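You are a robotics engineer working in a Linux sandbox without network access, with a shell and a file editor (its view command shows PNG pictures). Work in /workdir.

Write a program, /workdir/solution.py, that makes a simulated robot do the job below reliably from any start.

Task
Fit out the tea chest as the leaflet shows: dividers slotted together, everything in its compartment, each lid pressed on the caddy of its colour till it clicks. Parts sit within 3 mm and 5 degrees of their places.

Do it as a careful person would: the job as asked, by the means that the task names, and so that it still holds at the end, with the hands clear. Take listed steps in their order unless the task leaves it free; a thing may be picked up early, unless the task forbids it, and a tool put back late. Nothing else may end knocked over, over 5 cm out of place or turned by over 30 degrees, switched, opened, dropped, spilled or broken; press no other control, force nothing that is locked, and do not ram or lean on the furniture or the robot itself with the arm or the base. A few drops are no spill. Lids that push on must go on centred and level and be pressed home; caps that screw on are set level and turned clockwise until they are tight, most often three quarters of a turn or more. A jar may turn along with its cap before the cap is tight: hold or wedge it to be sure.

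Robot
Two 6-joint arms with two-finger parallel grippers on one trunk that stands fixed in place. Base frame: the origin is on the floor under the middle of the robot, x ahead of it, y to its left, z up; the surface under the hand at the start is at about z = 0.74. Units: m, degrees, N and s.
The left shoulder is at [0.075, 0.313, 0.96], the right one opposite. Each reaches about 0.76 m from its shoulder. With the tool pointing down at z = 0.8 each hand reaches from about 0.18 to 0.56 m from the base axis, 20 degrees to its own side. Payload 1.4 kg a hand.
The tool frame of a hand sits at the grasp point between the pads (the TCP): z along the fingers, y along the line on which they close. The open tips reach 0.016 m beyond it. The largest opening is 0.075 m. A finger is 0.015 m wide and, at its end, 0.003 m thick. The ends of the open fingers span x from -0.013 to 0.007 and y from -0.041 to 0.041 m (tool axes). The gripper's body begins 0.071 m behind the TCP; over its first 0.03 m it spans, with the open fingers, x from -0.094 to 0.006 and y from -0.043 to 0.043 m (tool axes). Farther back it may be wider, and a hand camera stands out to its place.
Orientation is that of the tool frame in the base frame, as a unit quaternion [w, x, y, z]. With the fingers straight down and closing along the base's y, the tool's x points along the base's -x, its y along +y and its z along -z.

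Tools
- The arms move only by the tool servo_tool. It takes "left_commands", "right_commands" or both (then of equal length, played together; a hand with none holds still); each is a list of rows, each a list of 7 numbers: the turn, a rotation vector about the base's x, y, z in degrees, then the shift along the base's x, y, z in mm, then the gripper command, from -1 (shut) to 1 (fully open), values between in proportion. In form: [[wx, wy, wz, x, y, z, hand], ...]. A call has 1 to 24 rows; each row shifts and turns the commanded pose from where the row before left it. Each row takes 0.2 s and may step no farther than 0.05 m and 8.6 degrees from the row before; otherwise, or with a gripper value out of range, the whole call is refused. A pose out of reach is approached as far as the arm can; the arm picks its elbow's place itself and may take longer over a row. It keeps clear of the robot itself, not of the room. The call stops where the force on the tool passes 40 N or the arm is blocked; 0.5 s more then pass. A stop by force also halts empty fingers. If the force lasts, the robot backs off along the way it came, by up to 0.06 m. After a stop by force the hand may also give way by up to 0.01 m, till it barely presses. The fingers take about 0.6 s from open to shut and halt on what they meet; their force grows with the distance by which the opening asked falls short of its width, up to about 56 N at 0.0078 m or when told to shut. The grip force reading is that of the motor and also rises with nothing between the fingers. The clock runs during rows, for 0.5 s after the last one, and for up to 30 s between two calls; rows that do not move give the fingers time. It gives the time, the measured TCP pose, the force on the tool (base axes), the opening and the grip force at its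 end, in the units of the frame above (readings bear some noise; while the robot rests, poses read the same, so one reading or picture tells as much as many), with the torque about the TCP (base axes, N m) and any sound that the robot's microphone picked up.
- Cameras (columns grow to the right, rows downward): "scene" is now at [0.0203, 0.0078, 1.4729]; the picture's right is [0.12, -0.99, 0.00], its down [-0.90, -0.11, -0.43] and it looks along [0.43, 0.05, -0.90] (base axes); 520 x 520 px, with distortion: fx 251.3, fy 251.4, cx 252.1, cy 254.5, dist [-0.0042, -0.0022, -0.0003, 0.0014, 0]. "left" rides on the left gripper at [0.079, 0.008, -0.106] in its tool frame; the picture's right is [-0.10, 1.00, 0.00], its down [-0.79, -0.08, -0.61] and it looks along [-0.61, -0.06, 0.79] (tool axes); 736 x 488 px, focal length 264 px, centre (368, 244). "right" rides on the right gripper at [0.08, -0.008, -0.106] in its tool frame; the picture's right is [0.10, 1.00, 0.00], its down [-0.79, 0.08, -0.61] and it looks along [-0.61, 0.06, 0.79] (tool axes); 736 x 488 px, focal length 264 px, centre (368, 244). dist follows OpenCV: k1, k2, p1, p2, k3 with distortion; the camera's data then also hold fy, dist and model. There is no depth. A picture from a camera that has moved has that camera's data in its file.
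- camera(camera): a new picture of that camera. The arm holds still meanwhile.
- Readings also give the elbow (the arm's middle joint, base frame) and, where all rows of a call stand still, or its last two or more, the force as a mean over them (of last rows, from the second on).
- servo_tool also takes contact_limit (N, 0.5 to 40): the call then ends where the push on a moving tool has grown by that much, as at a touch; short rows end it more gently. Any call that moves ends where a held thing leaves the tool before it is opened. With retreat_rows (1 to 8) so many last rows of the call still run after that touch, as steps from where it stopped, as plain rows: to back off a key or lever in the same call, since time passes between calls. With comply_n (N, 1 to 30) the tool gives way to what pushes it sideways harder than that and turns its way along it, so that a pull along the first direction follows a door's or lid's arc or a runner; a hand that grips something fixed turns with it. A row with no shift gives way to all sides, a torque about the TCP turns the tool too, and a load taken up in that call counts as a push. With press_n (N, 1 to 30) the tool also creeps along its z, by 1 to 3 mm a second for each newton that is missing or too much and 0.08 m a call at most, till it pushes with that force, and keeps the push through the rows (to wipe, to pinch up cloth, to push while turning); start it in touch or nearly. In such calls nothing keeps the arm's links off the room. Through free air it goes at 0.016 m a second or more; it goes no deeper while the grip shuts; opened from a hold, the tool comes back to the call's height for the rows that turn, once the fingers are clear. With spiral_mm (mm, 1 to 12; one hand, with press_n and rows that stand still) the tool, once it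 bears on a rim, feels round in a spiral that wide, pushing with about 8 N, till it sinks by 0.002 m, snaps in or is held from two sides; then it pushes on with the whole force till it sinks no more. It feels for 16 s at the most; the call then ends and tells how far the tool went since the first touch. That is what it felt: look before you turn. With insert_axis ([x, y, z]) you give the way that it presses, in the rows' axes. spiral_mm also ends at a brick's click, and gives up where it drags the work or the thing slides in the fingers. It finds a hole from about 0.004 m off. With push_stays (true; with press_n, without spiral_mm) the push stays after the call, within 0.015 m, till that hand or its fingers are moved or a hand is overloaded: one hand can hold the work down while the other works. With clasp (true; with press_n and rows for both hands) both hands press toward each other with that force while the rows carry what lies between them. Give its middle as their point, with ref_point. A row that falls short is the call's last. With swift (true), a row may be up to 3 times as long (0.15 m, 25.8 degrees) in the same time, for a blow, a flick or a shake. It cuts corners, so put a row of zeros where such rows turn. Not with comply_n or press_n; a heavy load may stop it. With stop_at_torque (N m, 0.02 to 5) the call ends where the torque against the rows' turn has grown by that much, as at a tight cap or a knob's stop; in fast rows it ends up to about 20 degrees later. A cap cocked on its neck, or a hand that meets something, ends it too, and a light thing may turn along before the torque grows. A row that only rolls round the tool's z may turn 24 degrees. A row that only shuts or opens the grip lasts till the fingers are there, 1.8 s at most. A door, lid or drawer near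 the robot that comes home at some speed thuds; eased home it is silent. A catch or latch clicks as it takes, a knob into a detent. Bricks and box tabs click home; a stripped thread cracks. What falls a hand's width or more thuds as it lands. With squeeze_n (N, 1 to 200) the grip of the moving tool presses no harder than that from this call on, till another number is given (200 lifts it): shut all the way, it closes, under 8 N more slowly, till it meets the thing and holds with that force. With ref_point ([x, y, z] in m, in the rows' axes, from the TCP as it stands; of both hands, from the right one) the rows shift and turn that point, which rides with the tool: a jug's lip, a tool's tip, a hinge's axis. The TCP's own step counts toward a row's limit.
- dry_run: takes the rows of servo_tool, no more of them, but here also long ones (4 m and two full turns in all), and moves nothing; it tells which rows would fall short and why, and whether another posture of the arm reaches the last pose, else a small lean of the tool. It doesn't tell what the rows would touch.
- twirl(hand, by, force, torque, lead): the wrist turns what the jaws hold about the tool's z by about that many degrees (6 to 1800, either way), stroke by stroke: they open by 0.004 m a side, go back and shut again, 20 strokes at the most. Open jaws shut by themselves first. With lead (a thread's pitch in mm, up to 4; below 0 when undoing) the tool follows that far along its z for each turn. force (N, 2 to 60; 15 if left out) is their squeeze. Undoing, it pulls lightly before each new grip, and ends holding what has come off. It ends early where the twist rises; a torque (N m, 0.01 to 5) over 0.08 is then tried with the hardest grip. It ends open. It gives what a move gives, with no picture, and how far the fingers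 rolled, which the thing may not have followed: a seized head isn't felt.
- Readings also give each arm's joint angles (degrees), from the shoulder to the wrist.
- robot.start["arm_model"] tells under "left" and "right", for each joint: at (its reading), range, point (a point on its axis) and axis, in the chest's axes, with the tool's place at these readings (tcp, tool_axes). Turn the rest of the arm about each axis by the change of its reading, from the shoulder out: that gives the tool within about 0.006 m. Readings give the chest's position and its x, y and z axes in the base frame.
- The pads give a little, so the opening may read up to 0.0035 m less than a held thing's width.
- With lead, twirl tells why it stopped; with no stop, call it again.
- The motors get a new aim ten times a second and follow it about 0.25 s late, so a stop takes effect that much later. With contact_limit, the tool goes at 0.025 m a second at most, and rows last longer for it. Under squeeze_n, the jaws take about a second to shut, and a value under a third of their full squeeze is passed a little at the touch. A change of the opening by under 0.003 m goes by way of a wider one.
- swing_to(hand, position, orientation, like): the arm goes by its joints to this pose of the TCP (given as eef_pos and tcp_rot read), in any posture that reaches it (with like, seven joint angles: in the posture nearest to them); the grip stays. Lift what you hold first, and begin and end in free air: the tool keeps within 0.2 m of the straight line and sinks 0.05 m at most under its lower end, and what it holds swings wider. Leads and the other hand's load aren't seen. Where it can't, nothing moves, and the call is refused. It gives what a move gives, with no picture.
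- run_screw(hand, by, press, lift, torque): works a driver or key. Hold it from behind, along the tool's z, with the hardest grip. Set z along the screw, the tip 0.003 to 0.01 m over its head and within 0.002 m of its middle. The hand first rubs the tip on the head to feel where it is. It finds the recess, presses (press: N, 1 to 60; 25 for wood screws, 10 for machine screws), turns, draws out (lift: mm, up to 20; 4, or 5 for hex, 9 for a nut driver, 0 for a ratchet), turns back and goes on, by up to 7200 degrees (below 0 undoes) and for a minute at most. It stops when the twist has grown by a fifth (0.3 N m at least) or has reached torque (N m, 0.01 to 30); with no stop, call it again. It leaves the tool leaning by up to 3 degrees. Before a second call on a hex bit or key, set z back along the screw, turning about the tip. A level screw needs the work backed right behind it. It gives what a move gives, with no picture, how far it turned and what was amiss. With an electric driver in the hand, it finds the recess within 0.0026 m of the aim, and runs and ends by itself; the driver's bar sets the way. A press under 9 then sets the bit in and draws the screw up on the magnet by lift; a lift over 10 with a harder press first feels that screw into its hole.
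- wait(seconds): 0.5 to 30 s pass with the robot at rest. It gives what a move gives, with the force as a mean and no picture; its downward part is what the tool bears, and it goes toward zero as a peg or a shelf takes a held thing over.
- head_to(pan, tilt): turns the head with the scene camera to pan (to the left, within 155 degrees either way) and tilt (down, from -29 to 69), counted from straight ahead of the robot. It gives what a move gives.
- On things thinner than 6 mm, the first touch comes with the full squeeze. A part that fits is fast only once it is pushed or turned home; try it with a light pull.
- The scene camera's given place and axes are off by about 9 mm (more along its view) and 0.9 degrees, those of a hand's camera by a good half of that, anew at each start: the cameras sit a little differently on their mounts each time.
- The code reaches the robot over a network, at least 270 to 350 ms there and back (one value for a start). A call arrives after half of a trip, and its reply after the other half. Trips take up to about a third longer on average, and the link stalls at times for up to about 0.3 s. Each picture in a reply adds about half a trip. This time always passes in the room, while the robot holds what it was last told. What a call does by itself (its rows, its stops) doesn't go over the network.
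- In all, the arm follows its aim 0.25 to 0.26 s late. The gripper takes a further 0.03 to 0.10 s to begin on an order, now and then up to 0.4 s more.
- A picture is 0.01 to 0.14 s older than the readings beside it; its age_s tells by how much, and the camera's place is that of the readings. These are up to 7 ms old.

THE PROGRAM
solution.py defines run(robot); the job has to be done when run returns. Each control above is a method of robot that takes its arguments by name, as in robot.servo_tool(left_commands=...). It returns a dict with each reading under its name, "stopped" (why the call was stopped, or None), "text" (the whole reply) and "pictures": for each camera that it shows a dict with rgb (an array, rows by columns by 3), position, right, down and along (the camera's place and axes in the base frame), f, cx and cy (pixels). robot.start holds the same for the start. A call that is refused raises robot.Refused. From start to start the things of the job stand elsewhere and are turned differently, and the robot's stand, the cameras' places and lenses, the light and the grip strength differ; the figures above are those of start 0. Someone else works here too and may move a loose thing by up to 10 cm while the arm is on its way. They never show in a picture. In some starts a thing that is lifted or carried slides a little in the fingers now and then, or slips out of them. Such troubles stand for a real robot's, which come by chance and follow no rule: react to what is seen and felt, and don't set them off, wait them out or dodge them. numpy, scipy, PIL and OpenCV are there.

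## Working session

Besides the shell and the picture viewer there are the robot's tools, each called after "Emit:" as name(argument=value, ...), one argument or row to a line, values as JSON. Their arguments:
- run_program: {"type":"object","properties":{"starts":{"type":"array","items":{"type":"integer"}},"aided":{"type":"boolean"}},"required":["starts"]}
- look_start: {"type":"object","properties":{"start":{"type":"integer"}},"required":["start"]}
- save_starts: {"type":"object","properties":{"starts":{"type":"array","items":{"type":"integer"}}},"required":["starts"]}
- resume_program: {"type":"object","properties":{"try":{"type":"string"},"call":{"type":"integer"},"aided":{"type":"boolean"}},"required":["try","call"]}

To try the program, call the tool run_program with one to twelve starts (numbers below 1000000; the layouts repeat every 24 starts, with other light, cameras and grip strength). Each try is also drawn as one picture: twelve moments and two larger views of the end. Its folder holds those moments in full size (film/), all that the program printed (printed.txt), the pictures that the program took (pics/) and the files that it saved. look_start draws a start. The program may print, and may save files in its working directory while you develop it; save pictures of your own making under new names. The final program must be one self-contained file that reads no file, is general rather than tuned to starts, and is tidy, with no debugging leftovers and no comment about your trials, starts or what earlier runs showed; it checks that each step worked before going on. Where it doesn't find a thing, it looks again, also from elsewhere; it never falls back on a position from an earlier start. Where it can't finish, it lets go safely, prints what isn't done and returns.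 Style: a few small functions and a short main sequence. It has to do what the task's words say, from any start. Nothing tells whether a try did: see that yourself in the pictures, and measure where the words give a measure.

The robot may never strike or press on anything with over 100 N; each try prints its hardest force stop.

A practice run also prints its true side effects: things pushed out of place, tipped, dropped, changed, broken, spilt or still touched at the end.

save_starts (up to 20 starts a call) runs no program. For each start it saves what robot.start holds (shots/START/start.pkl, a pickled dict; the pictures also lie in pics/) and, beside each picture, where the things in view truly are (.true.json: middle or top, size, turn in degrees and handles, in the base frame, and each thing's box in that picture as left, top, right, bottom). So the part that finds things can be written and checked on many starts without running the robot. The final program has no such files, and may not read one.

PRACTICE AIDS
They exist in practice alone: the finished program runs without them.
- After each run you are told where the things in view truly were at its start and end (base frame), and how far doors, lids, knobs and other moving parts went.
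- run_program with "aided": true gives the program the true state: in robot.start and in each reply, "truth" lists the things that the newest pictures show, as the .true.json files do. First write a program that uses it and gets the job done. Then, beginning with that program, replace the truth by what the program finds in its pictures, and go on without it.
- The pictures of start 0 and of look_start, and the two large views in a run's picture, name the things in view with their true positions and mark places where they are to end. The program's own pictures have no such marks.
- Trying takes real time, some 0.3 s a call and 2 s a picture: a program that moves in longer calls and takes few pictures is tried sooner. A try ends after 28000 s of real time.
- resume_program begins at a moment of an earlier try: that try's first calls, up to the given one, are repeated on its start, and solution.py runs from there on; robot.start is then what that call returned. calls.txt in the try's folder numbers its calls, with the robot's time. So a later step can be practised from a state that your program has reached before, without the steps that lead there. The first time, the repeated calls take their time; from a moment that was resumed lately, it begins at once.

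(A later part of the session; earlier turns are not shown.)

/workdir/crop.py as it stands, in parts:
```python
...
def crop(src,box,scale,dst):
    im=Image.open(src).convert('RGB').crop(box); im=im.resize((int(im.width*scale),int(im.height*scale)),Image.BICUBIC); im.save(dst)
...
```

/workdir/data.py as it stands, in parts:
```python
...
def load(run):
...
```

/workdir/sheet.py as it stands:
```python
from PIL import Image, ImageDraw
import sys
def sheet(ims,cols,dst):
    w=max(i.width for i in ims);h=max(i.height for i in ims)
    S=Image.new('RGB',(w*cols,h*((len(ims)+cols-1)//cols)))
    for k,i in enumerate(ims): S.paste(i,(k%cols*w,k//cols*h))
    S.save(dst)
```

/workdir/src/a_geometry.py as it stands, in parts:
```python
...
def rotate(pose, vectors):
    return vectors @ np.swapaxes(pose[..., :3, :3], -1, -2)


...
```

```bash
cd /workdir && cat src/i_skills.py src/z_main.py zdev.py
```

```text
# ---------------------------------------------------------------- taking and placing

def take(bench, arm, plan):
    """Looks at the thing from above and from close by, and grips it."""
    thing = plan.thing
    bench.other(arm).park()
    arm.set_grip(FULL_OPENING)
    arm.travel(arm.raised(plan.taking(arm)[2], CRUISE))
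    bench.sight(arm.look(), thing, 8, 4)
    cost, way, grasp = plan.taking(arm)
    LOG('take', thing, arm.name, cost, 'tilt', 180 - lean_of(grasp), 180 - lean_of(way), 'at', untwist(thing.pose))
    if np.isinf(cost):
        raise Setback(f"the {arm.name} hand cannot get at the {thing}")
    thing.pose = grasp @ inv(way)
    arm.tried.append(grasp)
    opening = thing.size[Y] + bench.gap_at(thing.pose)
    tips = apply(grasp, finger_sections(opening)[:, 0].reshape(-1, 3))[:, Z].min()
    above = shift(z=2 * thing.middle()[Z, 3] - thing.bottom(thing.pose) + 9 - tips)
    arm.set_grip(opening)
    if norm(step_between(arm.tool, grasp)[3:]) > 15:
        arm.travel(above @ grasp)
    else:
        arm.slide(above @ grasp)
    bench.sight(arm.look(), thing, 3, 2)
    grasp = thing.pose @ way
    arm.settle(above @ grasp, bench.gap_at(thing.pose) / 7, 5)
    arm.slide(grasp, 8)
    arm.settle(grasp, 1.5, 3)
    arm.grip_now(0)
    LOG('gripped', thing, arm.opening, step_between(grasp, arm.tool))
    if abs(arm.opening - thing.size[Y] * .95) > 1 + thing.size[Y] * .1:
        arm.grip_now(opening)
        raise thing.lose("was missed")
    thing.stowed, thing.taken_at = False, thing.pose
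    arm.load = thing, twist(untwist(inv(arm.tool) @ grasp) * IN_PLANE) @ inv(way)


def let_go(bench, arm, stowed=False):
    """Opens the fingers as far as there is room, and draws the hand up."""
    thing, arm.load = arm.load[0], None
    thing.stowed = stowed
    arm.grip_now(thing.size[Y] + bench.gap_at(thing.pose))
    arm.move(arm.line(arm.aim, arm.raised(arm.tool, CRUISE), 10))


def put_down(bench, arm, pose):
    """Puts the load on the table."""
    thing = arm.load[0]
    arm.tried.append(arm.holding(pose))
    arm.travel(arm.holding(shift(z=10) @ pose))
    arm.lean(arm.holding(shift(z=-2.5) @ pose), pace=4)
    let_go(bench, arm)
    thing.pose = shift(*(place_of(thing.pose) - place_of(pose))[:2]) @ pose


class Placing:
    """An arm bringing its load to a seat, which is a pose in the chest."""

    def __init__(self, bench, arm, place, pose):
        """Of the turns that the load may have in its place, the seat has that of the pose."""
        self.bench, self.arm, self.thing = bench, arm, arm.load[0]
        heading = heading_of(inv(bench.chest.pose @ place) @ pose)
        self.seat = place @ turn(Z, heading if self.thing.round else 90 * round(heading / 90))

    def at(self, offset):
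        """The tool pose at which the load is off its seat by the offset."""
        return self.arm.holding(self.bench.chest.pose @ self.seat @ offset)

    def over(self, height):
        return self.at(shift(z=height))

    def offset(self):
        return inv(self.bench.chest.pose @ self.seat) @ self.thing.pose

    def heights(self):
        """How high both ends of the load's foot are over the seat."""
        return apply(self.offset(), np.outer((-.5, .5), (self.thing.size[X], 0, 0)))[:, Z]

    def watcher(self):
        """Brings the other hand's camera to where it sees the load from the side, and the chest."""
        watcher, holder = self.bench.other(self.arm), hand_solids(self.arm.tool, self.arm.opening)
        points = np.vstack([self.thing.corners(), self.bench.chest.corners()])
        tools = vantages(watcher, self.bench.chest)
        eyes = place_of(tools @ watcher.mount)
        rays = apply(inv(self.thing.middle(self.bench.chest.pose @ self.seat @ shift(z=DEPTH))), eyes)
        merits = 400 * in_sight(watcher, tools, points).mean(1) - norm(rays) + 250 * np.minimum(abs(unit(rays)[:, Y]), .7)
        merits -= 1e3 * (distances(apply(tools, hand_points(FULL_OPENING)[::2]), holder + self.thing.solids()).min(1) < 60)
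        merits -= 100 * watcher.staleness(tools)
        best = np.argsort(-merits)[:40]
        watcher.tried.append(tools[max(best, key=lambda k: merits[k] - 400 * hidden(eyes[k], points, holder).mean())])
        watcher.set_grip(FULL_OPENING)
        watcher.travel(watcher.tried[-1])
        return watcher

    def enter(self, watcher):
        """Lines a divider up over its grooves and dips it, aiming a little aside if it is caught."""
        along = 0
        for near, far in ((0, 0), (0, 0), (1.5, -1.5), (-1.5, 1.5), (1.5, 1.5), (-1.5, -1.5)):
            aim = shift(along, (near + far) / 2) @ turn(Z, np.degrees((far - near) / self.thing.size[X]))
            self.arm.slide(self.at(aim @ shift(z=DEPTH + 6)), 8)
            self.bench.measure(self.arm, watcher)
            LOG('hover', untwist(self.offset()), self.heights() - DEPTH)
            self.arm.settle(self.at(aim @ shift(z=DEPTH + 4)), .5)
            LOG('aimed', untwist(inv(aim) @ self.offset()), along, near, far)
            self.arm.lean(self.at(aim @ shift(z=DEPTH - 10)), pace=7)
            self.bench.measure(self.arm, watcher)
            LOG('entered', untwist(self.offset()), self.heights() - DEPTH)
            caught = self.heights() > DEPTH - 3
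            if not caught.any():
                return
            along = np.clip(self.offset()[X, 3], -.5, .5) + caught @ [.8, -.8] if caught.sum() == 1 else -along
        raise Setback(f"the {self.thing} does not find its grooves")

    def slot_in(self):
        """Enters a divider in its grooves, pushes it home, and looks at it once it is let go."""
        bench, arm, watcher = self.bench, self.arm, self.watcher()
        self.enter(watcher)
        for along, aside in ((0, 0), (2, 0), (-2, 0), (0, 2), (0, -2)):
            arm.lean(self.at(shift(along, aside, -3)), pace=3)
            bench.measure(arm, watcher)
            LOG('down', untwist(self.offset()), self.heights())
            if self.heights().max() < 2:
                break
        else:
            raise Setback(f"the {self.thing} does not go down")
        let_go(bench, arm)
        view = bench.look_at_chest(watcher)
        seated = self.thing.pose = bench.chest.pose @ self.seat
        fit = Fit(view, self.thing.edges, seated, self.thing.middle(), (.5, .1, 3, .1, 2, .1), bench.screens(view, self.thing))
        SHOW(view, fit, 'seated')
        self.thing.pose = fit.pose
        LOG('seated', untwist(self.offset()), self.heights(), fit.quality, fit.shown)
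        if not fit.found():
            raise self.thing.lose("is not in its grooves")
        if self.heights().max() > 2.5:
            raise Setback(f"the {self.thing} has not gone home")
        self.thing.pose, self.thing.stowed = seated, True

    def lower_in(self):
        """Lowers a caddy, a jar or the carton into its compartment."""
        self.arm.slide(self.over(DEPTH + 7))
        self.bench.measure(self.arm)
        self.arm.settle(self.over(DEPTH + 4))
        self.arm.lean(self.over(DEPTH - 9), pace=4)
        if self.heights().mean() > DEPTH - 4:
            raise Setback(f"the {self.thing} has caught on an edge")
        self.arm.slide(self.over(3), 8)

    def press_on(self, view):
        """Sets a lid on its caddy, and presses it till it clicks."""
        bench, arm, caddy = self.bench, self.arm, self.bench.part("caddy", self.thing.colour)

        def on_caddy(height):
            return self.at(shift(*place_of(inv(bench.chest.pose @ self.seat) @ caddy.pose)[:2], height))

        fit = refit(view, caddy, caddy.pose, 2, bench.screens(view, caddy), .5)
        LOG('  caddy', step_between(caddy.pose, fit.pose), 'q', fit.support, fit.tint, 'shown', fit.shown)
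        SHOW(view, fit, 'caddy')
        if fit.found():
            caddy.pose = fit.pose
        arm.slide(on_caddy(18))
        bench.measure(arm)
        arm.settle(on_caddy(14), .5)
        TRUTH('over', bench, self.thing)
        arm.clicked = False
        arm.lean(on_caddy(1), pace=2)
        LOG('on caddy', untwist(self.offset()))
        TRUTH('on', bench, self.thing)
        with contextlib.suppress(Setback):
            for force in (6, 12, 17, 22):
                if not arm.clicked:
                    arm.press(force)
                    LOG('pressed', untwist(self.offset()))
            arm.lean(on_caddy(1), pace=2)
        if not (arm.clicked and arm.load):
            raise Setback(f"the {self.thing} has not clicked")

    def set_down(self):
        """Centres the load on its seat, lets it go, and looks where it has come to rest."""
        bench, thing = self.bench, self.thing
        with contextlib.suppress(Setback):
            bench.look_at_chest(self.arm)
            self.arm.settle(self.over(1.5), .5)
        if not self.arm.load:
            raise Setback(f"the {thing} has slipped out")
        LOG('release', untwist(self.offset()))
        rest = shift(*self.offset()[:2, 3])
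        let_go(bench, self.arm, stowed=True)
        thing.pose = bench.chest.pose @ self.seat @ rest
        check(bench, bench.look_at_chest(self.arm), thing)


def check(bench, view, thing):
    """Takes from a picture where a part stands in the chest; a lid has its caddy with it."""
    bench.sight(view, thing, 2.5, .5)
    if thing.kind == "lid":
        bench.part("caddy", thing.colour).pose = thing.pose @ shift(z=-LID_SEAT)
    TRUTH('stowed', bench, thing)


# ---------------------------------------------------------------- the job

TRIES = 12


def choose(bench, slot):
    """The arm and the plan that fill the slot most easily."""
    parts = [part for part in bench.parts if (part.kind, part.colour) == (slot.kind, slot.colour)]
    parts = [slot.part] if slot.filled() else [part for part in parts if not part.stowed]
    if all(part.pose is None for part in parts):
        bench.search(max(parts, key=lambda part: part.last_seen is not None))
    plans = [Plan(bench, part, bench.chest.pose @ slot.place) for part in parts if part.pose is not None]
    options = [(plan.taking(arm)[0], arm, plan) for plan in plans for arm in bench.arms]
    cost, arm, plan = min(options, key=lambda option: option[0])
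    LOG('PLAN', slot, arm.name, cost)
    if np.isinf(cost):
        raise plan.thing.lose("is out of reach")
    return arm, plan


def carry(bench, arm, plan, slot):
    """Carries the load over the chest, if it can go there. Gives its destination and a picture."""
    for _ in range(3):
        pose, final = plan.destination(arm)
        if not final:
            return pose, None
        over = arm.raised(arm.holding(pose), CRUISE)
        arm.travel(over)
        view = bench.measure(arm)
        plan.poses[0] = bench.chest.pose @ slot.place
        pose, final = plan.destination(arm)
        if final and norm(step_between(over, arm.raised(arm.holding(pose), CRUISE))) < 25:
            return pose, view
    raise Setback(f"the {plan.thing} cannot be brought over its place")


def advance(bench, slot):
    """Brings the slot's part one step on: to a stop on the table, into the chest, or to rights."""
    if bench.chest_lost:
        bench.search_chest()
    arm, amending = next((arm for arm in bench.arms if arm.load), None), slot.filled()
    if arm:
        plan = Plan(bench, arm.load[0], bench.chest.pose @ slot.place)
    else:
        arm, plan = choose(bench, slot)
        take(bench, arm, plan)
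    slot.amendments += amending
    pose, view = (plan.thing.pose, None) if amending else carry(bench, arm, plan, slot)
    LOG('destination', view is not None, untwist(pose), 'tilt', 180 - lean_of(arm.holding(pose)), 'margin', arm.joints_for(arm.holding(pose))[1])
    if not view and not amending:
        return put_down(bench, arm, pose)
    slot.part = plan.thing
    placing = Placing(bench, arm, slot.place, pose)
    if "divider" in slot.kind:
        return placing.slot_in()
    if not amending:
        placing.press_on(view) if slot.kind == "lid" else placing.lower_in()
    placing.set_down()


def attempt(step, *arguments):
    """Takes a step, and tells whether it went through."""
    try:
        step(*arguments)
    except Setback as setback:
        LOG('SETBACK', setback)
        print(f"Setback: {setback}.")
        return False
    return True


def fill(bench, slot):
    """Works on a slot till its part sits well. Tells whether it does."""
    for arm in bench.arms:
        arm.tried = []
    while not slot.done(bench.chest) and slot.tries < TRIES:
        slot.tries += 1
        attempt(advance, bench, slot)
    LOG('DONE' if slot.done(bench.chest) else 'FAILED', slot, slot.tries, slot.filled() and slot.miss(bench.chest))
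    return slot.done(bench.chest)


def withdraw(bench, arm):
    """Puts back what the hand still holds, and takes the hand away."""
    if arm.load:
        put_down(bench, arm, arm.load[0].taken_at)
    arm.park()


def fit_out(bench):
    """Fills the slots in the leaflet's order, leaving out what depends on a failed step."""
    for slot in MODE(bench.slots):
        if slot.kind == "lid" and not bench.part("caddy", slot.colour).stowed:
            continue
        if not fill(bench, slot):
            for arm in bench.arms:
                any(attempt(withdraw, bench, arm) for _ in range(3))
            if "divider" in slot.kind or any(arm.load for arm in bench.arms):
                return


def run(robot):
    bench = Bench(robot)
    if any(attempt(bench.get_to_know) for _ in range(3)):
        fit_out(bench)
    for arm in bench.arms:
        any(attempt(withdraw, bench, arm) for _ in range(3))
    for slot in bench.slots:
        if not slot.done(bench.chest):
            print(f"Not done: the {slot}.")


import pickle, time, traceback
_out = open('out.txt', 'w'); _clock = [0, 0, 0]; _last = [None, None]
np.set_printoptions(precision=2, suppress=True, linewidth=200)
def LOG(*a):
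    print('[%d p%d t%d]' % tuple(_clock), *['%.2f' % x if isinstance(x, float) else x for x in a], file=_out, flush=True)
class Recorder:
    def __init__(s, robot):
        s._r = robot; s.start = robot.start; s.Refused = robot.Refused; s.f = open('log.pkl', 'wb'); s.put('start', {}, robot.start)
    def put(s, name, kw, r):
        r = dict(r)
        if r.get('pictures'): r['pictures'] = {c: {k: v for k, v in p.items() if k != 'rgb' or name == 'start'} for c, p in r['pictures'].items()}
        pickle.dump((name, kw, r), s.f); s.f.flush()
    def __getattr__(s, name):
        def call(**kw):
            r = getattr(s._r, name)(**kw); _last[0] = r; _clock[0] += 1; _clock[1] += name == 'camera'; _clock[2] = r.get('clock', _clock[2]); s.put(name, kw, r)
            if name != 'camera':
                extra = [l for l in r['text'].split('\n') if not l.startswith(('clock', 'left_', 'right_', 'chest ', 'head ', 'left joints', 'right joints', 'stops so far'))]
                if extra: LOG('TEXT', *extra)
            return r
        return call
_run = run
def run(robot):
    t, c = time.time(), time.process_time(); _last[1] = robot.start
    try: _run(Recorder(robot))
    except Exception: LOG(traceback.format_exc()); print(traceback.format_exc()[-300:])
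    LOG('real', time.time() - t, 'cpu', time.process_time() - c)
_shown = [None, 0]
def SHOW(view, fit, text):
    if _shown[0] is not view: _shown[:] = [view, 0, view.rgb[:, :, ::-1].copy()]
    im = _shown[2]; _shown[1] += 1
    if hasattr(fit, 'debug'):
        px, n, fo, w, sh, miss = fit.debug
        for u, ww, s, m in zip(px + view.centre, w, sh, miss):
            if s: cv2.circle(im, tuple(np.round(u * 8).astype(int).tolist()), 5, (0, 255, 0) if ww > 0 and abs(m) < .8 else (255, 0, 255), -1, cv2.LINE_AA, 3)
    cv2.putText(im, 'p%d %s q%.2f' % (_clock[1], text, fit.quality), (3, 15 * _shown[1]), 0, .5, (0, 255, 255))
    cv2.imwrite('f%03d.jpg' % _clock[1], im)

def TRUTH(tag, bench, thing):
    rel = untwist(inv(bench.chest.pose) @ thing.pose)
    T = [t for t in (_last[0].get('truth') or []) if t['name'].startswith({'amber': 'honey', 'white': 'creamer', 'wood': 'long'}.get(thing.colour, thing.colour)) or t['name'] == 'long divider']
    LOG('TRUTH', tag, thing, rel, [(t['name'], t['centre'], t['yaw'], t['tilt']) for t in T])
def MODE(slots):
    import os
    LOG('cwd', os.getcwd())
    n = [k for k in range(24) if pickle.load(open(f'/workdir/shots/{k}/start.pkl', 'rb'))['left_eef_pos'] == _last[1]['left_eef_pos']]
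    LOG('start', n)
    return slots[5:] if n and n[0] in (0, 1) else slots
_withdraw = withdraw
def withdraw(bench, arm):
    _withdraw(bench, arm)
    for s in bench.slots:
        if s.filled() and arm.side < 0: LOG('FINAL', s, untwist(inv(bench.chest.pose @ s.place) @ s.part.pose))
```

```bash
cd /workdir && cat ev.py rp.py ta.py sh.py lg.sh ed.py dev.py; ls runs | tail -12; ls runs/013_start30 | head -20
```

```text
# ev.py runprefix : errors of estimates against truth
from dev import *
def chest_of(T):
    D=[t for t in T if 'divider' in t['name']]
    if len(D)<5 or max(abs(t['centre'][2]-.767) for t in D)>.002: return None
    S=np.array(sorted([t['centre'][:2] for t in D if 'short' in t['name']],key=lambda c:c[1]))*1000; Lg=[t for t in D if 'long' in t['name']][0]
    if abs(Lg['yaw'])<45 or abs(np.diff(S[:,1])-56).max()>4: return None
    yaw=np.mean([(t['yaw']+45)%90-45 for t in D]+[-np.degrees(np.polyfit(S[:,1],S[:,0],1)[0])]*3); c=(S.sum(0)+np.array(Lg['centre'][:2])*1000)/5
    return shift(*c,740)@turn(Z,yaw)
def tname(colour,kind): return {'caddy':colour+' tea caddy','lid':colour+' caddy lid','jar':'honey jar' if colour=='amber' else 'creamer jar','carton':'pink sugar carton'}[kind]
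def rows(run):
    L=readlog(run); tilt=0
    for l in open(f'runs/{run}/out.txt'):
        m=re.search(r'destination.*tilt ([\d.]+)',l)
        if m: tilt=float(m[1])
        m=re.match(r'\[(\d+) p(\d+) .*TRUTH (\w+) (\w+) (caddy|lid|jar|carton) \[(.*?)\]',l)
        if not m: continue
        T=L[int(m[1])][2].get('truth') or []; C=chest_of(T); est=np.array(m[6].split(),float)
        if C is None: continue
        name=tname(m[4],'caddy' if m[5]=='lid' and m[3]=='stowed' else m[5]); P=[apply(inv(C),np.array(t['centre'])*1000) for t in T if t['name']==name]
        if not P: continue
        p=min(P,key=lambda p:norm(p[:2]-est[:2])); h={'lid':8,'caddy':30,'jar':29,'carton':29}[m[5]]
        mid=place_of(twist(est)@shift(z=h)); d=mid-p
        if m[5]=='lid' and m[3]=='stowed': d[2]-=28
        seat=np.array([np.sign(p[0])*28,round(p[1]/56)*56])
        yield dict(run=run,call=int(m[1]),pic=int(m[2]),tag=m[3],colour=m[4],kind=m[5],tilt=tilt,err=rotate(turn(Z,-est[5]),d),true=p[:2]-seat,est=mid[:2]-seat,head=est[5],z=mid[2])
if __name__=='__main__':
    R=[r for run in sorted(glob.glob(f'runs/{sys.argv[1]}*')) for r in rows(run[5:])]
    pickle.dump(R,open('/tmp/ev.pkl','wb'))
    for kind in('caddy','lid','jar','carton'):
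        for tag in('held','over','stowed'):
            for lo,hi in((0,17),(17,27),(27,90)):
                E=np.array([r['err'] for r in R if (r['kind'],r['tag'])==(kind,tag) and lo<=r['tilt']<hi and norm(r['err'])<15])
                if len(E)>1: print(kind,tag,lo,len(E),'mean',E.mean(0),'sd',E.std(0),'| true off rms',np.sqrt(np.mean([norm(r['true'])**2 for r in R if (r['kind'],r['tag'])==(kind,tag) and lo<=r['tilt']<hi])).round(1))
# rp.py run stop : replays a run with its own solution.py, and saves every SHOWn fit to /tmp/rp_<run>.pkl
import sys,pickle,dev,types
from dev import Replay,End,np
run,stop=sys.argv[1],int(sys.argv[2])
src=open(f'runs/{run}/solution.py').read().split('import pickle, time, traceback')[0]
m=types.ModuleType('m'); exec(src,m.__dict__); R=Replay(run,stop); out=[]; B=[]
m.LOG=lambda *a:0; m.TRUTH=lambda *a:0
m.MODE=lambda slots:slots[5:8]+slots[10:13]+slots[15:] if run in('012_start0','012_start1','012_start8','012_start13') else slots
_init=m.Fit.__init__
def init(s,view,edges_of,start,pivot,spread,solids=()): s.args=dict(start=start,pivot=pivot,spread=spread,solids=solids); _init(s,view,edges_of,start,pivot,spread,solids)
m.Fit.__init__=init
_b=m.Bench.__init__
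def binit(s,r): _b(s,r); B.append(s)
m.Bench.__init__=binit
def SHOW(view,fit,text):
    b=B[0]; a=view.arm
    out.append(dict(call=R.i,pic=sum(e[0]=='camera' for e in R.log[:R.i+1]),text=text,file=[e[2]['file'] for e in R.log[:R.i+1] if e[0]=='camera' and e[1]['camera']==a.name][-1],arm=a.name,pose=view.pose,white=view.white,tool=a.tool,opening=a.opening,fit=fit.pose,q=fit.quality,chest=b.chest.pose,
      load=a.load and (a.load[0].kind,a.load[0].colour,a.load[1]),stowed=[(p.kind,p.colour,p.pose) for p in b.parts if p.stowed],**fit.args))
m.SHOW=SHOW
try: m.run(R)
except End: pass
except Exception as e: print('exc',e)
pickle.dump(out,open(f'/tmp/rp_{run}.pkl','wb')); print(run,len(out))
from dev import *
def mkview(e,f=263.5,cx=368,cy=244):
    v=View(dict(rgb=cv2.imread(e['file'])[:,:,::-1].copy(),f=f,cx=cx,cy=cy),e['pose'],e['white']); v.cover(e['tool'],e['opening']); return v
if __name__=='__main__':
  ch=Thing('chest','brown')
  for run in('012_start5','012_start6'):
    E=[e for e in pickle.load(open(f'/tmp/rp_{run}.pkl','rb')) if e['text']=='chest']
    for e in E[::len(E)//12]:
        row=[]
        for f in(255,259,263.5,268,272):
            v=mkview(e,f); fit=Fit(v,ch.edges,e['fit'],e['fit'],(5,5,5,2,2,2),e['solids']); fit.refine(3);fit.refine(2)
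            px,n,fo,w,sh,miss=fit.debug; row.append('%.2f/%.2f'%(fit.support,np.sqrt(np.average(np.minimum(miss**2,1),weights=w))))
            if f==263.5: off=untwist(inv(e['fit'])@fit.pose)
        print(run,e['pic'],e['arm'],'q %.2f'%e['q'],*row,off)
import sys
from sheet import *
# sh.py run cols scale n n n  (f-pictures; n may be n:x0,y0,x1,y1)
run,cols,sc=sys.argv[1],int(sys.argv[2]),float(sys.argv[3]); ims=[]
import glob,os
for a in sys.argv[4:]:
    if '/' in a: run,a=a.split('/')
    n,_,box=a.partition(':'); f=f'runs/{run}/f{int(n):03d}.jpg'
    if not os.path.exists(f): f=[x for x in sorted(glob.glob(f'runs/{run}/pics/*.png'),key=lambda x:int(x.split('/')[-1].split('_')[0])) if '/000_' not in x][int(n)-1]
    im=Image.open(f).convert('RGB')
    if box: im=im.crop(tuple(map(int,box.split(','))))
    ims.append(im.resize((int(im.width*sc),int(im.height*sc)),Image.BICUBIC))
sheet(ims,cols,'v/a.png')
# lg.sh run from-call to-call
awk -v a=$2 -v b=$3 '{n=substr($1,2)+0} n>=a&&n<=b' runs/$1/out.txt | grep -v -e examine -e fingers -e ' survey ' -e nudge | sed -E "s/  +/ /g; s/\[ /[/g" | cut -c1-${W:-210}
def sub(f,*pairs):
    s=open(f).read()
    for a,b in zip(pairs[::2],pairs[1::2]):
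        if isinstance(a,tuple):
            i=s.index(a[0]); j=s.index(a[1],i) if a[1] else len(s); s=s[:i]+b+s[j:]
        else:
            assert s.count(a)==1,(f,a,s.count(a)); s=s.replace(a,b)
    open(f,'w').write(s)
import re,glob,pickle,sys,time,json,os
def LOG(*a): print(*["%.2f"%x if isinstance(x,float) else x for x in a]) if VERB[0] else 0
VERB=[1]
def SHOW(*a): pass
def TRUTH(*a): pass
def MODE(s): return s
exec(''.join(open(f).read() for f in sorted(glob.glob('/workdir/src/[a-y]_*.py'))))
from data import load
from sheet import sheet, Image
np.set_printoptions(precision=2,suppress=True,linewidth=170)
NOM={'left':twist([79,8,-106,-28.46,-31.35,91.75]),'right':twist([80,-8,-106,-30.63,-27.68,81.06])}
def campose(p):
    T=shift(*np.array(p['position'])*1000); T[:3,:3]=Rotation.from_matrix(np.c_[p['right'],p['down'],p['along']]).as_matrix(); return T
def whiteof(rgb):
    a=rgb[::4,::4].reshape(-1,3).astype(float); l=a.sum(1); return np.median(a[l>np.percentile(l,80)],0)
def draw(view,fits,box=None,sc=1,text=''):
    im=np.clip(255*np.clip(view.rgb/view.white*.8,0,1)**.75,0,255).astype('u1'); im[view.covered>0]=im[view.covered>0]*.8+[0,0,50]
    if box is None: box=(0,0,im.shape[1],im.shape[0])
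    if isinstance(box,int):
        c=np.median(fits[0].debug[0]+view.centre,0).astype(int); c=np.clip(c,box,[im.shape[1]-box,im.shape[0]-box]); box=(c[0]-box,c[1]-box,c[0]+box,c[1]+box)
    im=cv2.resize(im[box[1]:box[3],box[0]:box[2]],None,fx=sc,fy=sc,interpolation=cv2.INTER_CUBIC)
    for f in fits:
        if not hasattr(f,'debug'): continue
        px,n,fo,w,sh,miss=f.debug; px=px+view.centre
        for u,ww,s,m in zip(px,w,sh,miss):
            if s: cv2.circle(im,tuple(np.round(((u+.5-box[:2])*sc-.5)*8).astype(int).tolist()),8 if sc>1 else 5,(0,255,0) if ww>0 and abs(m)<.8 else (255,0,255),-1,cv2.LINE_AA,3)
    cv2.putText(im,text,(3,12),0,.4,(0,255,255))
    return Image.fromarray(im)
def readlog(run):
    out=[]; f=open(f'/workdir/runs/{run}/log.pkl','rb')
    try:
        while True: out.append(pickle.load(f))
    except Exception: pass
    files=[x for x in sorted(glob.glob(f'/workdir/runs/{run}/pics/*.png'),key=lambda x:int(x.split('/')[-1].split('_')[0])) if not x.split('/')[-1].startswith('000_')]
    k=0
    for e in out:
        if e[0]=='camera' and k<len(files): e[2]['file']=files[k]; k+=1
    return out
class End(BaseException): pass
class Replay:
    """gives the recorded replies in order"""
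    class Refused(Exception): pass
    def __init__(s,run,stop=None): s.log=readlog(run); s.start=s.log[0][2]; s.i=0; s.stop=stop or len(s.log)-1; s.truth={}
    def __getattr__(s,name):
        def call(**kw):
            if s.i>=s.stop: raise End()
            if name!=s.log[s.i+1][0]:
                if name=='camera':
                    while s.log[s.i+1][0]!='camera': s.i+=1
                else: return s.last
            s.i+=1; n,k,r=s.log[s.i]
            if n=='camera':
                c=k['camera']; r=dict(r); r['pictures']={c:dict(r['pictures'][c],rgb=cv2.imread(r['file'])[:,:,::-1].copy())}
            else: s.last=r
            return r
        return call
def truths(run):
    T={}
    for n,k,r in readlog(run):
        for t in r.get('truth') or []: T[t['name'],tuple(np.round(t['centre'],2))]=t
    return list(T.values())
def thing_of(t):
    n=t['name']; w=n.split()
    th=Thing('lid',w[0]) if 'lid' in n else Thing('caddy',w[0]) if 'caddy' in n else Thing('jar','amber' if 'honey' in n else 'white') if 'jar' in n else Thing('carton','pink') if 'carton' in n else Thing(n,'wood') if 'divider' in n else None
    if th: th.pose=shift(*np.multiply(t['centre'],1000))@turn(Z,t['yaw'])@shift(z=-th.size[2]/2); th.tilt=t['tilt']
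    return th
def surveyed(run):
    Arm.move=lambda s,p:s.rebase()
    r=Replay(run); arms=[Arm(r,'left',1),Arm(r,'right',-1)]
    for a in arms: a.park()
    chest=find_chest(r); views=calibrate(arms,chest)
    m=re.search(r'p(\d+) t\d+\] bounds',open(f'/workdir/runs/{run}/out.txt').read()) if os.path.exists(f'/workdir/runs/{run}/out.txt') else None
    while len(views)<(int(m[1])-1 if m else 24):
        try: 
            nxt=[e for e in r.log[r.i+1:] if e[0]=='camera' and e[1]['camera']!='scene'][0]
        except IndexError: break
        a=arms[nxt[1]['camera']=='right']; views.append(a.look())
    return r,arms,chest,views
012_start6
012_start8
013_start0
013_start1
013_start26
013_start27
013_start28
013_start30
013_start31
013_start33
013_start34
013_start46
calls.txt
f026.jpg
f027.jpg
f028.jpg
f029.jpg
f030.jpg
f031.jpg
f032.jpg
f033.jpg
f034.jpg
f035.jpg
f036.jpg
f037.jpg
f038.jpg
f039.jpg
f040.jpg
f041.jpg
f042.jpg
f043.jpg
f044.jpg
```

```bash
cd /workdir && grep -n "PLAN green lid" runs/013_start30/out.txt | head; awk '/PLAN green lid/{f=1} /PLAN yellow lid/{f=0} f' runs/013_start30/out.txt | cut -c1-260 | head -120
```

```text
590:[373 p122 t696] PLAN green lid at y = 112 mm right 7.96
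631:[398 p128 t739] PLAN green lid at y = 112 mm right 8.53
655:[417 p132 t764] PLAN green lid at y = 112 mm right 12.68
682:[439 p136 t794] PLAN green lid at y = 112 mm left 15.28
[373 p122 t696] PLAN green lid at y = 112 mm right 7.96
[374 p122 t701]   move right 14 miss [-0.76 -0.94 -0.76 -0.25  0.41 -0.05] F [ 1.9 -1.6 -1. ]
[375 p123 t701]   sight green lid [ 3.34  0.92  6.02 -0.22  1.7  -0.53] q 0.83 1.00 shown 1.00 [0.51 0.36 0.52 0.58 0.38 2.59]
[375 p123 t701] take green lid right 7.72 tilt 33.20 35.00 at [ 501.53 -516.71  742.27   -0.05    1.8    -8.91]
[376 p123 t705]   move right 11 miss [-0.31  1.25  1.44  0.53 -0.16 -0.24] F [0.2 0.6 0.4]
[377 p124 t705]   sight green lid [ 1.69  3.14  1.28 -0.13 -2.01  0.62] q 0.79 0.89 shown 1.00 [0.49 0.33 0.39 0.3  0.27 3.93]
[378 p124 t708]   move right 3 miss [ 1.13  0.33  2.04 -0.04  0.1   0.18] F [-1.3 -0.5  2.8]
[379 p124 t709] gripped green lid 47.80 [ 1.04 -1.85  1.79 -0.41 -0.15  0.19]
[380 p124 t715]   move right 23 miss [-0.96 -0.41 -2.06  0.02 -0.11  0.15] F [-4.7 -1.6 -0.4]
[381 p125 t715]   chest right [ 0.06 -0.13 -0.03 -0.1   0.01 -0.54] q 0.90 shown 0.23 [0.36 0.34 0.4  0.14 0.14 0.12]
[381 p125 t715]   load green lid [-0.34  0.3  -1.53  0.09 -0.28 -0.06] q 0.92 0.92 shown 0.68 [0.42 0.34 0.52 0.42 0.24 0.53]
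[381 p125 t715] TRUTH held green lid [ 24.95 111.23  91.6    0.42  -0.78  38.52] [('long divider', [0.566, -0.118, 0.767], 90.0, 0), ('green tea caddy', [0.591, -0.007, 0.778], -170.0, 0), ('green caddy lid', [0.587, -0.01, 0.842], -139.0, 0)]
[381 p125 t715] destination True [591.5   -0.76 797.46  -0.1    0.04  35.83] tilt 34.82 margin 22.80
[381 p125 t715]   caddy [-1.42 -0.02  0.55 -1.12  1.48 -0.7 ] q 0.78 0.64 shown 0.58
[382 p125 t717]   move right 2 miss [ 0.37 -0.1  -0.6  -0.11  0.13 -0.33] F [5.2 1.8 0.9]
[383 p126 t717]   chest right [-0.75  0.88  0.16 -0.1  -0.01  0.02] q 0.91 shown 0.25 [0.37 0.34 0.39 0.14 0.13 0.13]
[383 p126 t717]   load green lid [ 0.23  0.31 -0.23  0.16  0.01 -0.1 ] q 0.92 0.84 shown 0.68 [0.44 0.34 0.55 0.42 0.25 0.53]
[383 p126 t717] TRUTH held green lid [ 25.71 109.01  74.39  -0.04   0.13  35.43] [('long divider', [0.566, -0.118, 0.767], 90.0, 0), ('green tea caddy', [0.591, -0.007, 0.778], -170.0, 0), ('green caddy lid', [0.588, -0.012, 0.825], -142.0, 1)]
[384 p126 t720]     nudge [ 0.02 -0.27  1.56 -0.15  0.25 -0.22]
[384 p126 t720] TRUTH over green lid [ 25.13 110.75  73.25  -0.06   0.29  35.54] [('long divider', [0.566, -0.118, 0.767], 90.0, 0), ('green tea caddy', [0.591, -0.007, 0.778], -170.0, 0), ('green caddy lid', [0.587, -0.011, 0.824], -142.0, 1)]
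[385 p126 t722]   lean right 8 miss [ 3.84  3.75  6.05  0.7  -1.06  0.49] F [-11.6  -6.4   1.2] [0.01, -0.1, -0.01]
[385 p126 t722] on caddy [ 2.93  1.68  7.12 -0.05 -1.27  0.49]
[385 p126 t722] TRUTH on green lid [ 29.4  115.07  64.82   0.34  -1.24  36.24] [('long divider', [0.566, -0.118, 0.767], 90.0, 0), ('green tea caddy', [0.593, -0.006, 0.779], -170.0, 3), ('green caddy lid', [0.592, -0.007, 0.816], -141.0, 1)]
[386 p126 t725]   press 6 miss [ 0.86  2.66 -4.47  0.14 -0.14  0.52] F [ 0.  -0.2  7.9] False
[386 p126 t725] pressed [-0.49  2.59 -3.45  0.03 -0.2   0.52]
[387 p126 t727] TEXT heard: snap
[387 p126 t727]   press 12 miss [-0.58  2.91 -7.92  0.35 -0.07  0.59] F [-0.2  0.  16.4] True
[387 p126 t727] pressed [-1.49  3.72 -6.9   0.24 -0.26  0.59]
[388 p126 t729]   lean right 1 miss [ 2.54  2.08 -2.29  0.26 -0.6   0.63] F [8.4 3.3 0.8] [-0.02, 0.08, 0.0]
[389 p127 t729]   chest right [-0.06 -0.03 -0.08  0.04 -0.05  0.04] q 0.82 shown 0.26 [0.36 0.33 0.36 0.13 0.13 0.12]
[390 p127 t731]     nudge [-0.03  1.03 -0.55 -0.18 -0.13  0.28]
[391 p127 t732]     nudge [ 0.17  0.62 -1.15 -0.18 -0.13  0.28]
[392 p127 t733]     nudge [ 1.46 -1.15 -0.71  0.05 -0.13 -0.04]
[393 p127 t734]     nudge [-0.05  0.49 -3.04  0.07 -0.23 -0.05]
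[394 p127 t735]     nudge [-0.16  0.5  -2.73  0.08 -0.27 -0.01]
[395 p127 t736]     nudge [ 0.   -0.01  2.28 -0.21  0.28 -0.08]
[395 p127 t736] release [-0.12 -0.01  3.77 -0.    0.35 -0.08]
[397 p127 t739]   move right 3 miss [-4.32 -2.2  -3.44 -0.24  1.09 -0.39] F [-11.9  -6.1  -1.5]
[398 p128 t739]   chest right [ 1.16 -0.92 -1.26  0.71 -0.04  0.52] q 0.95 shown 0.24 [0.35 0.34 0.39 0.14 0.14 0.12]
[398 p128 t739]   sight green lid [-2.92 -2.31 -0.61 -0.96  0.05 -7.1 ] q 0.69 0.90 shown 0.79 [0.83 0.35 0.53 0.32 0.28 1.89]
[398 p128 t739] TRUTH stowed green lid [ 24.96 109.64  57.12  -0.93   0.27  28.65] [('long divider', [0.565, -0.118, 0.767], 90.0, 0), ('green tea caddy', [0.59, -0.009, 0.778], -169.0, 0), ('green caddy lid', [0.59, -0.009, 0.806], -142.0, 0)]
[398 p128 t739] PLAN green lid at y = 112 mm right 8.53
[399 p128 t743]   move right 4 miss [-0.33  0.82 -0.98  0.01  0.34  0.06] F [ 3.2  1.6 -0.1]
[400 p129 t743]   sight green lid [ 4.88  3.   -2.96  0.31  0.1  -0.56] q 0.82 1.00 shown 0.67 [0.75 0.37 0.5  0.3  0.3  3.92]
[400 p129 t743] take green lid right 8.82 tilt 34.96 35.00 at [592.56  -0.76 794.27   0.08   0.07  28.74]
[401 p129 t746]   move right 2 miss [-0.93  0.12 -1.02 -0.3  -0.05  0.06] F [-13.5  -9.3  -0.1]
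[402 p130 t746]   sight green lid [-1.28  2.11 -0.12  0.36 -0.68 -0.15] q 0.86 0.98 shown 0.65 [0.79 0.34 0.46 0.36 0.32 3.97]
[403 p130 t747]     nudge [ 0.66 -1.15 -4.25 -0.43  0.37  0.11]
[404 p130 t748]     nudge [-0.57 -1.18 -6.02 -0.33  0.41  0.15]
[405 p130 t749]     nudge [ 0.02 -0.15 -1.44  0.17  0.13 -0.33]
[406 p130 t751]   move right 3 miss [-0.74  0.01  1.97  0.15 -0.03 -0.1 ] F [-6.9 -3.9  1.8]
[407 p130 t753] gripped green lid 47.90 [-0.12  0.8   2.3   0.01 -0.35 -0.14]
[407 p130 t753] destination False [591.28   1.35 794.14   0.21  -0.71  37.05] tilt 36.01 margin 28.45
[408 p131 t753]   chest right [-0.67  1.3  -1.62  0.56  0.05  0.18] q 0.93 shown 0.26 [0.34 0.33 0.35 0.12 0.12 0.12]
[409 p131 t755]     nudge [ 0.52  1.17 -3.47 -0.11 -0.47 -0.01]
[410 p131 t756]     nudge [ 0.82  0.29 -3.43 -0.08 -0.2   0.  ]
[411 p131 t757]     nudge [ 1.44 -0.27 -2.01 -0.16  0.04 -0.02]
[412 p131 t758]     nudge [ 0.84  0.81 -2.23 -0.15  0.01  0.02]
[413 p131 t759]     nudge [ 0.52  0.4  -2.03 -0.08 -0.2   0.  ]
[414 p131 t761]     nudge [ 0.01 -0.18 -1.51 -0.12 -0.1   0.01]
[414 p131 t761] release [-0.1  -0.22 -0.   -0.15 -0.01  0.01]
[416 p131 t764]   move right 4 miss [-4.87 -1.09 -0.34 -0.08  0.84  0.15] F [-0.5 -1.1 -0.2]
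[417 p132 t764]   chest right [-0.48 -0.11 -1.51  0.75  0.03  0.13] q 0.93 shown 0.25 [0.35 0.34 0.39 0.14 0.14 0.12]
[417 p132 t764]   sight green lid [-3.18 -1.43 -0.61 -0.82 -0.06 -6.57] q 0.68 0.88 shown 0.76 [0.86 0.34 0.54 0.32 0.28 1.7 ]
[417 p132 t764] TRUTH stowed green lid [ 24.84 110.37  57.11  -0.83   0.13  29.84] [('long divider', [0.564, -0.118, 0.767], 90.0, 0), ('green tea caddy', [0.589, -0.009, 0.778], -169.0, 0), ('green caddy lid', [0.589, -0.009, 0.806], -141.0, 0)]
[417 p132 t764] PLAN green lid at y = 112 mm right 12.68
[418 p132 t769]   move right 5 miss [-0.06  0.12  0.43  0.2   0.3  -0.01] F [-3.9 -2.  -0.3]
[419 p133 t769]   sight green lid [ 5.26  3.45 -3.55  0.23  0.05 -0.16] q 0.90 1.00 shown 0.67 [0.72 0.43 0.5  0.29 0.29 3.9 ]
[419 p133 t769] take green lid right 13.48 tilt 35.10 35.00 at [591.14   1.69 793.47   0.14  -0.04  30.64]
[420 p133 t772]   move right 5 miss [-1.83 -0.09 -2.96 -0.14  0.1   0.21] F [4.4 1.5 1.1]
[421 p134 t772]   sight green lid [-1.48 -0.85  1.4   0.17 -0.26  0.08] q 0.81 0.97 shown 0.64 [0.74 0.34 0.43 0.29 0.26 3.97]
[422 p134 t774]     nudge [-0.26  0.94 -3.34 -0.32  0.37  0.13]
[423 p134 t775]     nudge [ 0.02  0.62 -4.56 -0.28  0.03 -0.03]
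[424 p134 t776]     nudge [ 0.11 -0.66 -4.32 -0.21  0.17  0.01]
[425 p134 t777]     nudge [-0.09  0.14 -3.02 -0.11  0.21  0.04]
[426 p134 t778]     nudge [-0.19  0.06 -1.51 -0.11  0.21  0.04]
[427 p134 t780]   move right 3 miss [-0.14  0.55  5.99  0.1  -0.21 -0.16] F [ 0.  -0.6  1.3]
[428 p134 t781]     nudge [-0.75  0.1   0.9  -0.04 -0.11 -0.22]
[429 p134 t783] gripped green lid 47.50 [-0.36  0.19  0.71  0.11 -0.21 -0.16]
[429 p134 t783] destination False [589.65   0.83 794.87   0.22  -0.37  38.72] tilt 35.64 margin 28.68
[430 p135 t783]   chest right [ 0.06 -0.74 -1.79  0.57  0.07 -0.02] q 0.92 shown 0.26 [0.35 0.33 0.35 0.12 0.12 0.12]
[431 p135 t785]     nudge [ 0.43  1.1  -3.52 -0.29 -0.38 -0.14]
[432 p135 t786]     nudge [ 1.11  0.03 -3.12 -0.    0.06  0.12]
[433 p135 t787]     nudge [ 0.91  0.13 -3.22 -0.    0.06  0.12]
[434 p135 t788]     nudge [ 1.02  0.14 -2.44 -0.11  0.02  0.08]
[435 p135 t789]     nudge [-0.81  1.4  -3.24  0.04 -0.19  0.24]
[436 p135 t790]     nudge [ 0.92 -1.6   0.66 -0.2  -0.05 -0.37]
[436 p135 t790] release [-0.31 -1.92  2.17 -0.19  0.08 -0.37]
[438 p135 t794]   move right 4 miss [-3.21 -1.27 -1.64 -0.27  1.05  0.09] F [ 0.3  0.5 -0.6]
[439 p136 t794]   chest right [ 0.97 -1.51 -1.18  0.7  -0.11 -0.08] q 0.93 shown 0.26 [0.35 0.34 0.39 0.14 0.14 0.12]
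[439 p136 t794]   sight green lid [-3.86 -1.08 -0.65 -0.83  0.08 -7.29] q 0.67 0.89 shown 0.77 [0.85 0.35 0.53 0.32 0.29 1.9 ]
[439 p136 t794] TRUTH stowed green lid [ 25.05 109.27  57.07  -0.81   0.28  30.47] [('long divider', [0.564, -0.119, 0.767], 90.0, 0), ('green tea caddy', [0.588, -0.01, 0.778], -169.0, 0), ('green caddy lid', [0.588, -0.01, 0.806], -141.0, 0)]
[439 p136 t794] PLAN green lid at y = 112 mm left 15.28
[440 p136 t800]   move right 19 miss [-0.56  0.79  2.8  -0.23 -0.03 -0.48] F [0.6 0.5 1.5]
[441 p136 t806]   move left 20 miss [ 1.92 -2.8   2.68 -0.24 -0.3  -0.46] F [-2.9  1.4 -1.2]
[442 p137 t806]   sight green lid [ 3.87 -4.76 -4.64  0.21  0.32  0.28] q 0.94 1.00 shown 0.64 [0.39 0.67 0.5  0.28 0.28 3.85]
[442 p137 t806] take green lid left 16.70 tilt 34.76 35.00 at [591.09  -9.85 792.64   0.15   0.24  31.62]
[443 p137 t808]   move left 2 miss [ 0.81  2.22 -0.19  0.08  0.12  0.38] F [ 4.  -3.1  1. ]
[444 p138 t808]   sight green lid [-0.06  1.48  0.89  0.14 -0.25  0.3 ] q 0.81 1.00 shown 0.64 [0.75 0.34 0.47 0.27 0.28 3.97]
[445 p138 t811]   move left 3 miss [-0.32 -0.99  0.62  0.19 -0.41 -0.11] F [14.1 -7.1 -0.8]
[446 p138 t813] gripped green lid 47.70 [-2.51  0.1  -2.54  0.52  0.08 -0.1 ]
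[446 p138 t813] destination False [591.03  -8.37 793.52   0.2    0.1  -45.62] tilt 34.41 margin 13.02
[447 p139 t813]   chest left [-2.55 -0.43 -0.14  0.1   0.17 -0.29] q 0.93 shown 0.63 [0.33 0.32 0.32 0.1  0.12 0.11]
[448 p139 t814]     nudge [ 2.63 -4.03 -4.64  0.11 -0.8   0.29]
[449 p139 t815]     nudge [ 1.7  -0.36 -2.99 -0.13 -0.49 -0.2 ]
[450 p139 t817]     nudge [ 1.7   0.93 -3.07  0.02 -0.25  0.09]
[451 p139 t818]     nudge [ 1.31  0.1   4.02  0.04 -0.01 -0.07]
[452 p139 t819]     nudge [ 0.91 -0.39  3.23  0.14 -0.06 -0.03]
[453 p139 t820]     nudge [ 0.91 -0.18 -0.17  0.04 -0.29 -0.05]
[453 p139 t820] release [ 0.81  0.59  1.35  0.24 -0.17 -0.05]
[455 p139 t824]   move left 4 miss [-6.21  3.    1.78  0.2   0.92 -0.18] F [-14.    7.8  -0.6]
[456 p140 t824]   chest left [ 1.37  2.36 -0.17  0.07  0.27  0.38] q 0.92 shown 0.60 [0.32 0.33 0.33 0.11 0.14 0.11]
[456 p140 t824]   sight green lid [-3.81  0.87 -0.38  0.22  0.26 -5.68] q 0.82 0.75 shown 0.83 [0.78 0.34 0.54 0.29 0.28 1.35]
[456 p140 t824] TRUTH stowed green lid [ 25.19 112.75  57.3    0.14   0.34 -52.16] [('long divider', [0.563, -0.118, 0.767], 91.0, 0), ('green tea caddy', [0.588, -0.005, 0.778], -167.0, 0), ('green caddy lid', [0.588, -0.005, 0.806], -139.0, 0)]
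[456 p140 t824] DONE green lid at y = 112 mm 4 2.93
```

```bash
cd /workdir && python3 sh.py 013_start30 2 2 125:190,120,560,400 128:190,100,560,380 129:190,100,560,380 130:190,120,560,400 && python3 - <<'E'
import json,glob
t=json.load(open(glob.glob('/workdir/shots/0/pics/*scene*.true.json')[0]))
print([ (x['name'],x.get('size')) for x in (t if isinstance(t,list) else t['things'])])
E
```

```text
[('long divider', [0.283, 0.004, 0.038]), ('short divider', [0.115, 0.004, 0.038]), ('short divider', [0.115, 0.004, 0.038]), ('short divider', [0.115, 0.004, 0.038]), ('short divider', [0.115, 0.004, 0.038]), ('green tea caddy', [0.046, 0.046, 0.06]), ('yellow tea caddy', [0.046, 0.046, 0.06]), ('red tea caddy', [0.046, 0.046, 0.06]), ('blue tea caddy', [0.046, 0.046, 0.06]), ('purple tea caddy', [0.046, 0.046, 0.06]), ('honey jar', [0.042, 0.042, 0.058]), ('creamer jar', [0.042, 0.042, 0.058]), ('pink sugar carton', [0.047, 0.047, 0.058]), ('creamer jar', [0.042, 0.042, 0.058]), ('honey jar', [0.042, 0.042, 0.058]), ('green caddy lid', [0.049, 0.049, 0.016])]
```

View /workdir/v/a.png

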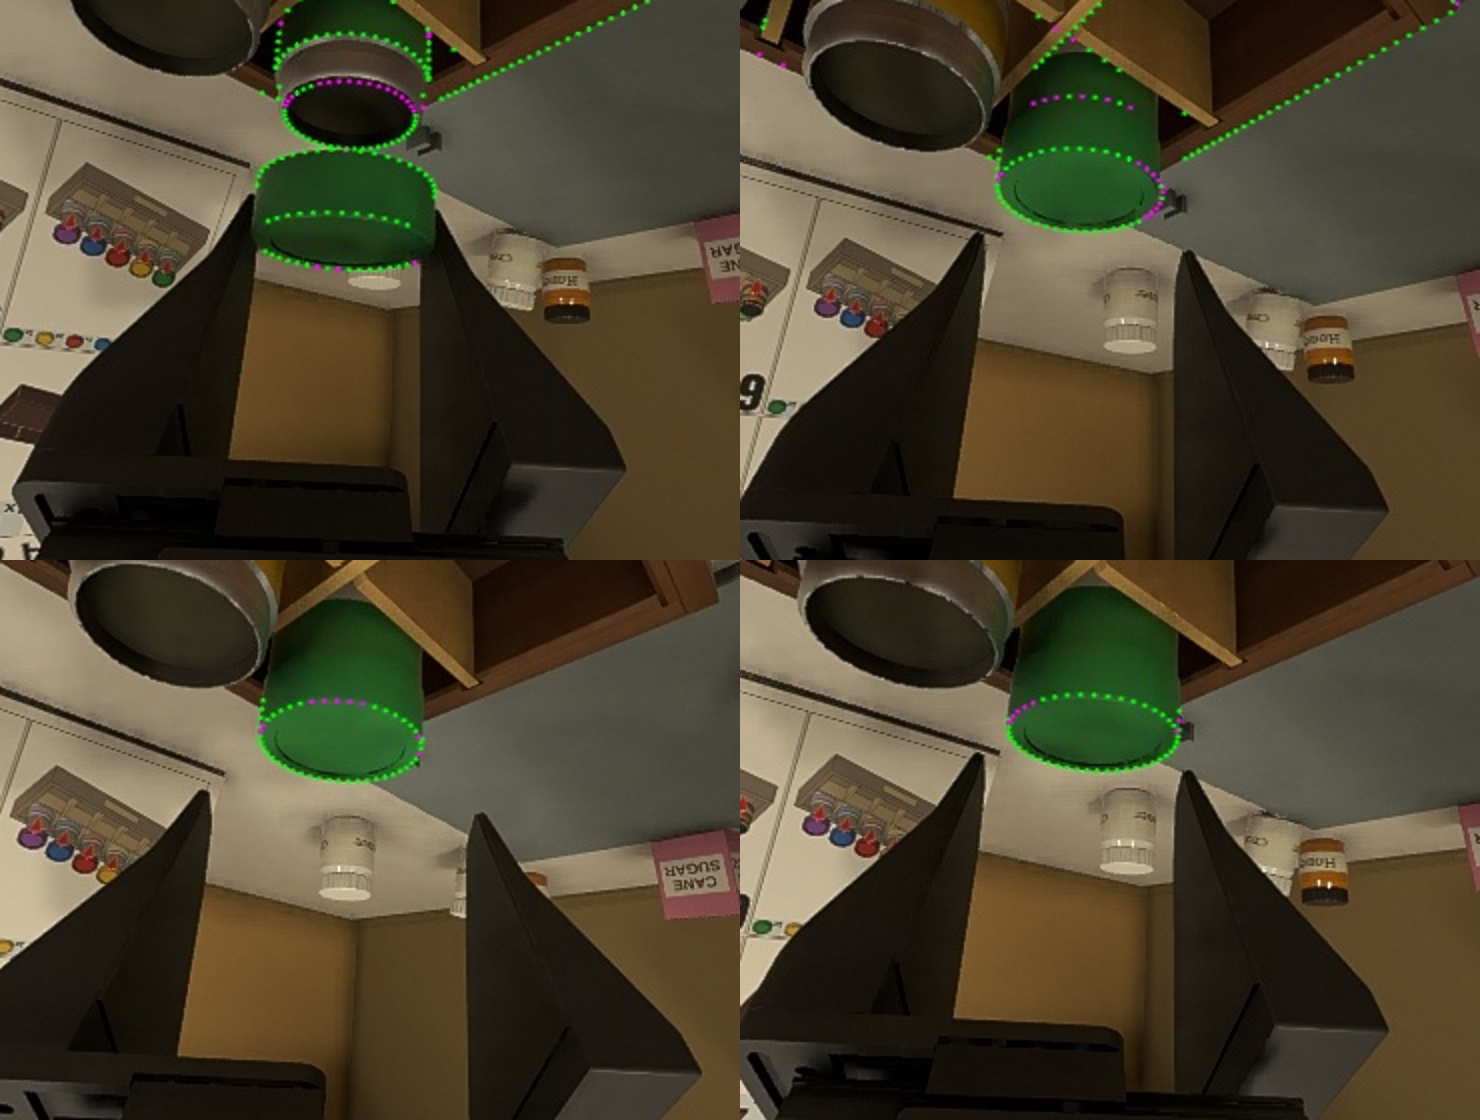

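```bash
cd /workdir && python3 - <<'E'
from sheet import *
import glob
def pic(run,n):
    return Image.open([x for x in sorted(glob.glob(f'runs/{run}/pics/*.png'),key=lambda x:int(x.split('/')[-1].split('_')[0])) if '/000_' not in x][n-1]).convert('RGB')
import numpy as np
def c(run,n,box):
    a=np.array(pic(run,n).crop(box).rotate(180)).astype(float); a=(255*np.clip(a/160,0,1)**.7).astype('u1')
    im=Image.fromarray(a); return im.resize((im.width*5,im.height*5),Image.LANCZOS)
sheet([c('013_start30',124,(295,150,435,280)),c('013_start30',125,(295,150,435,280)),c('013_start30',130,(295,120,435,250)),c('013_start30',138,(295,120,435,250))],2,'v/a.png')
E
```

```text
(no output)
```

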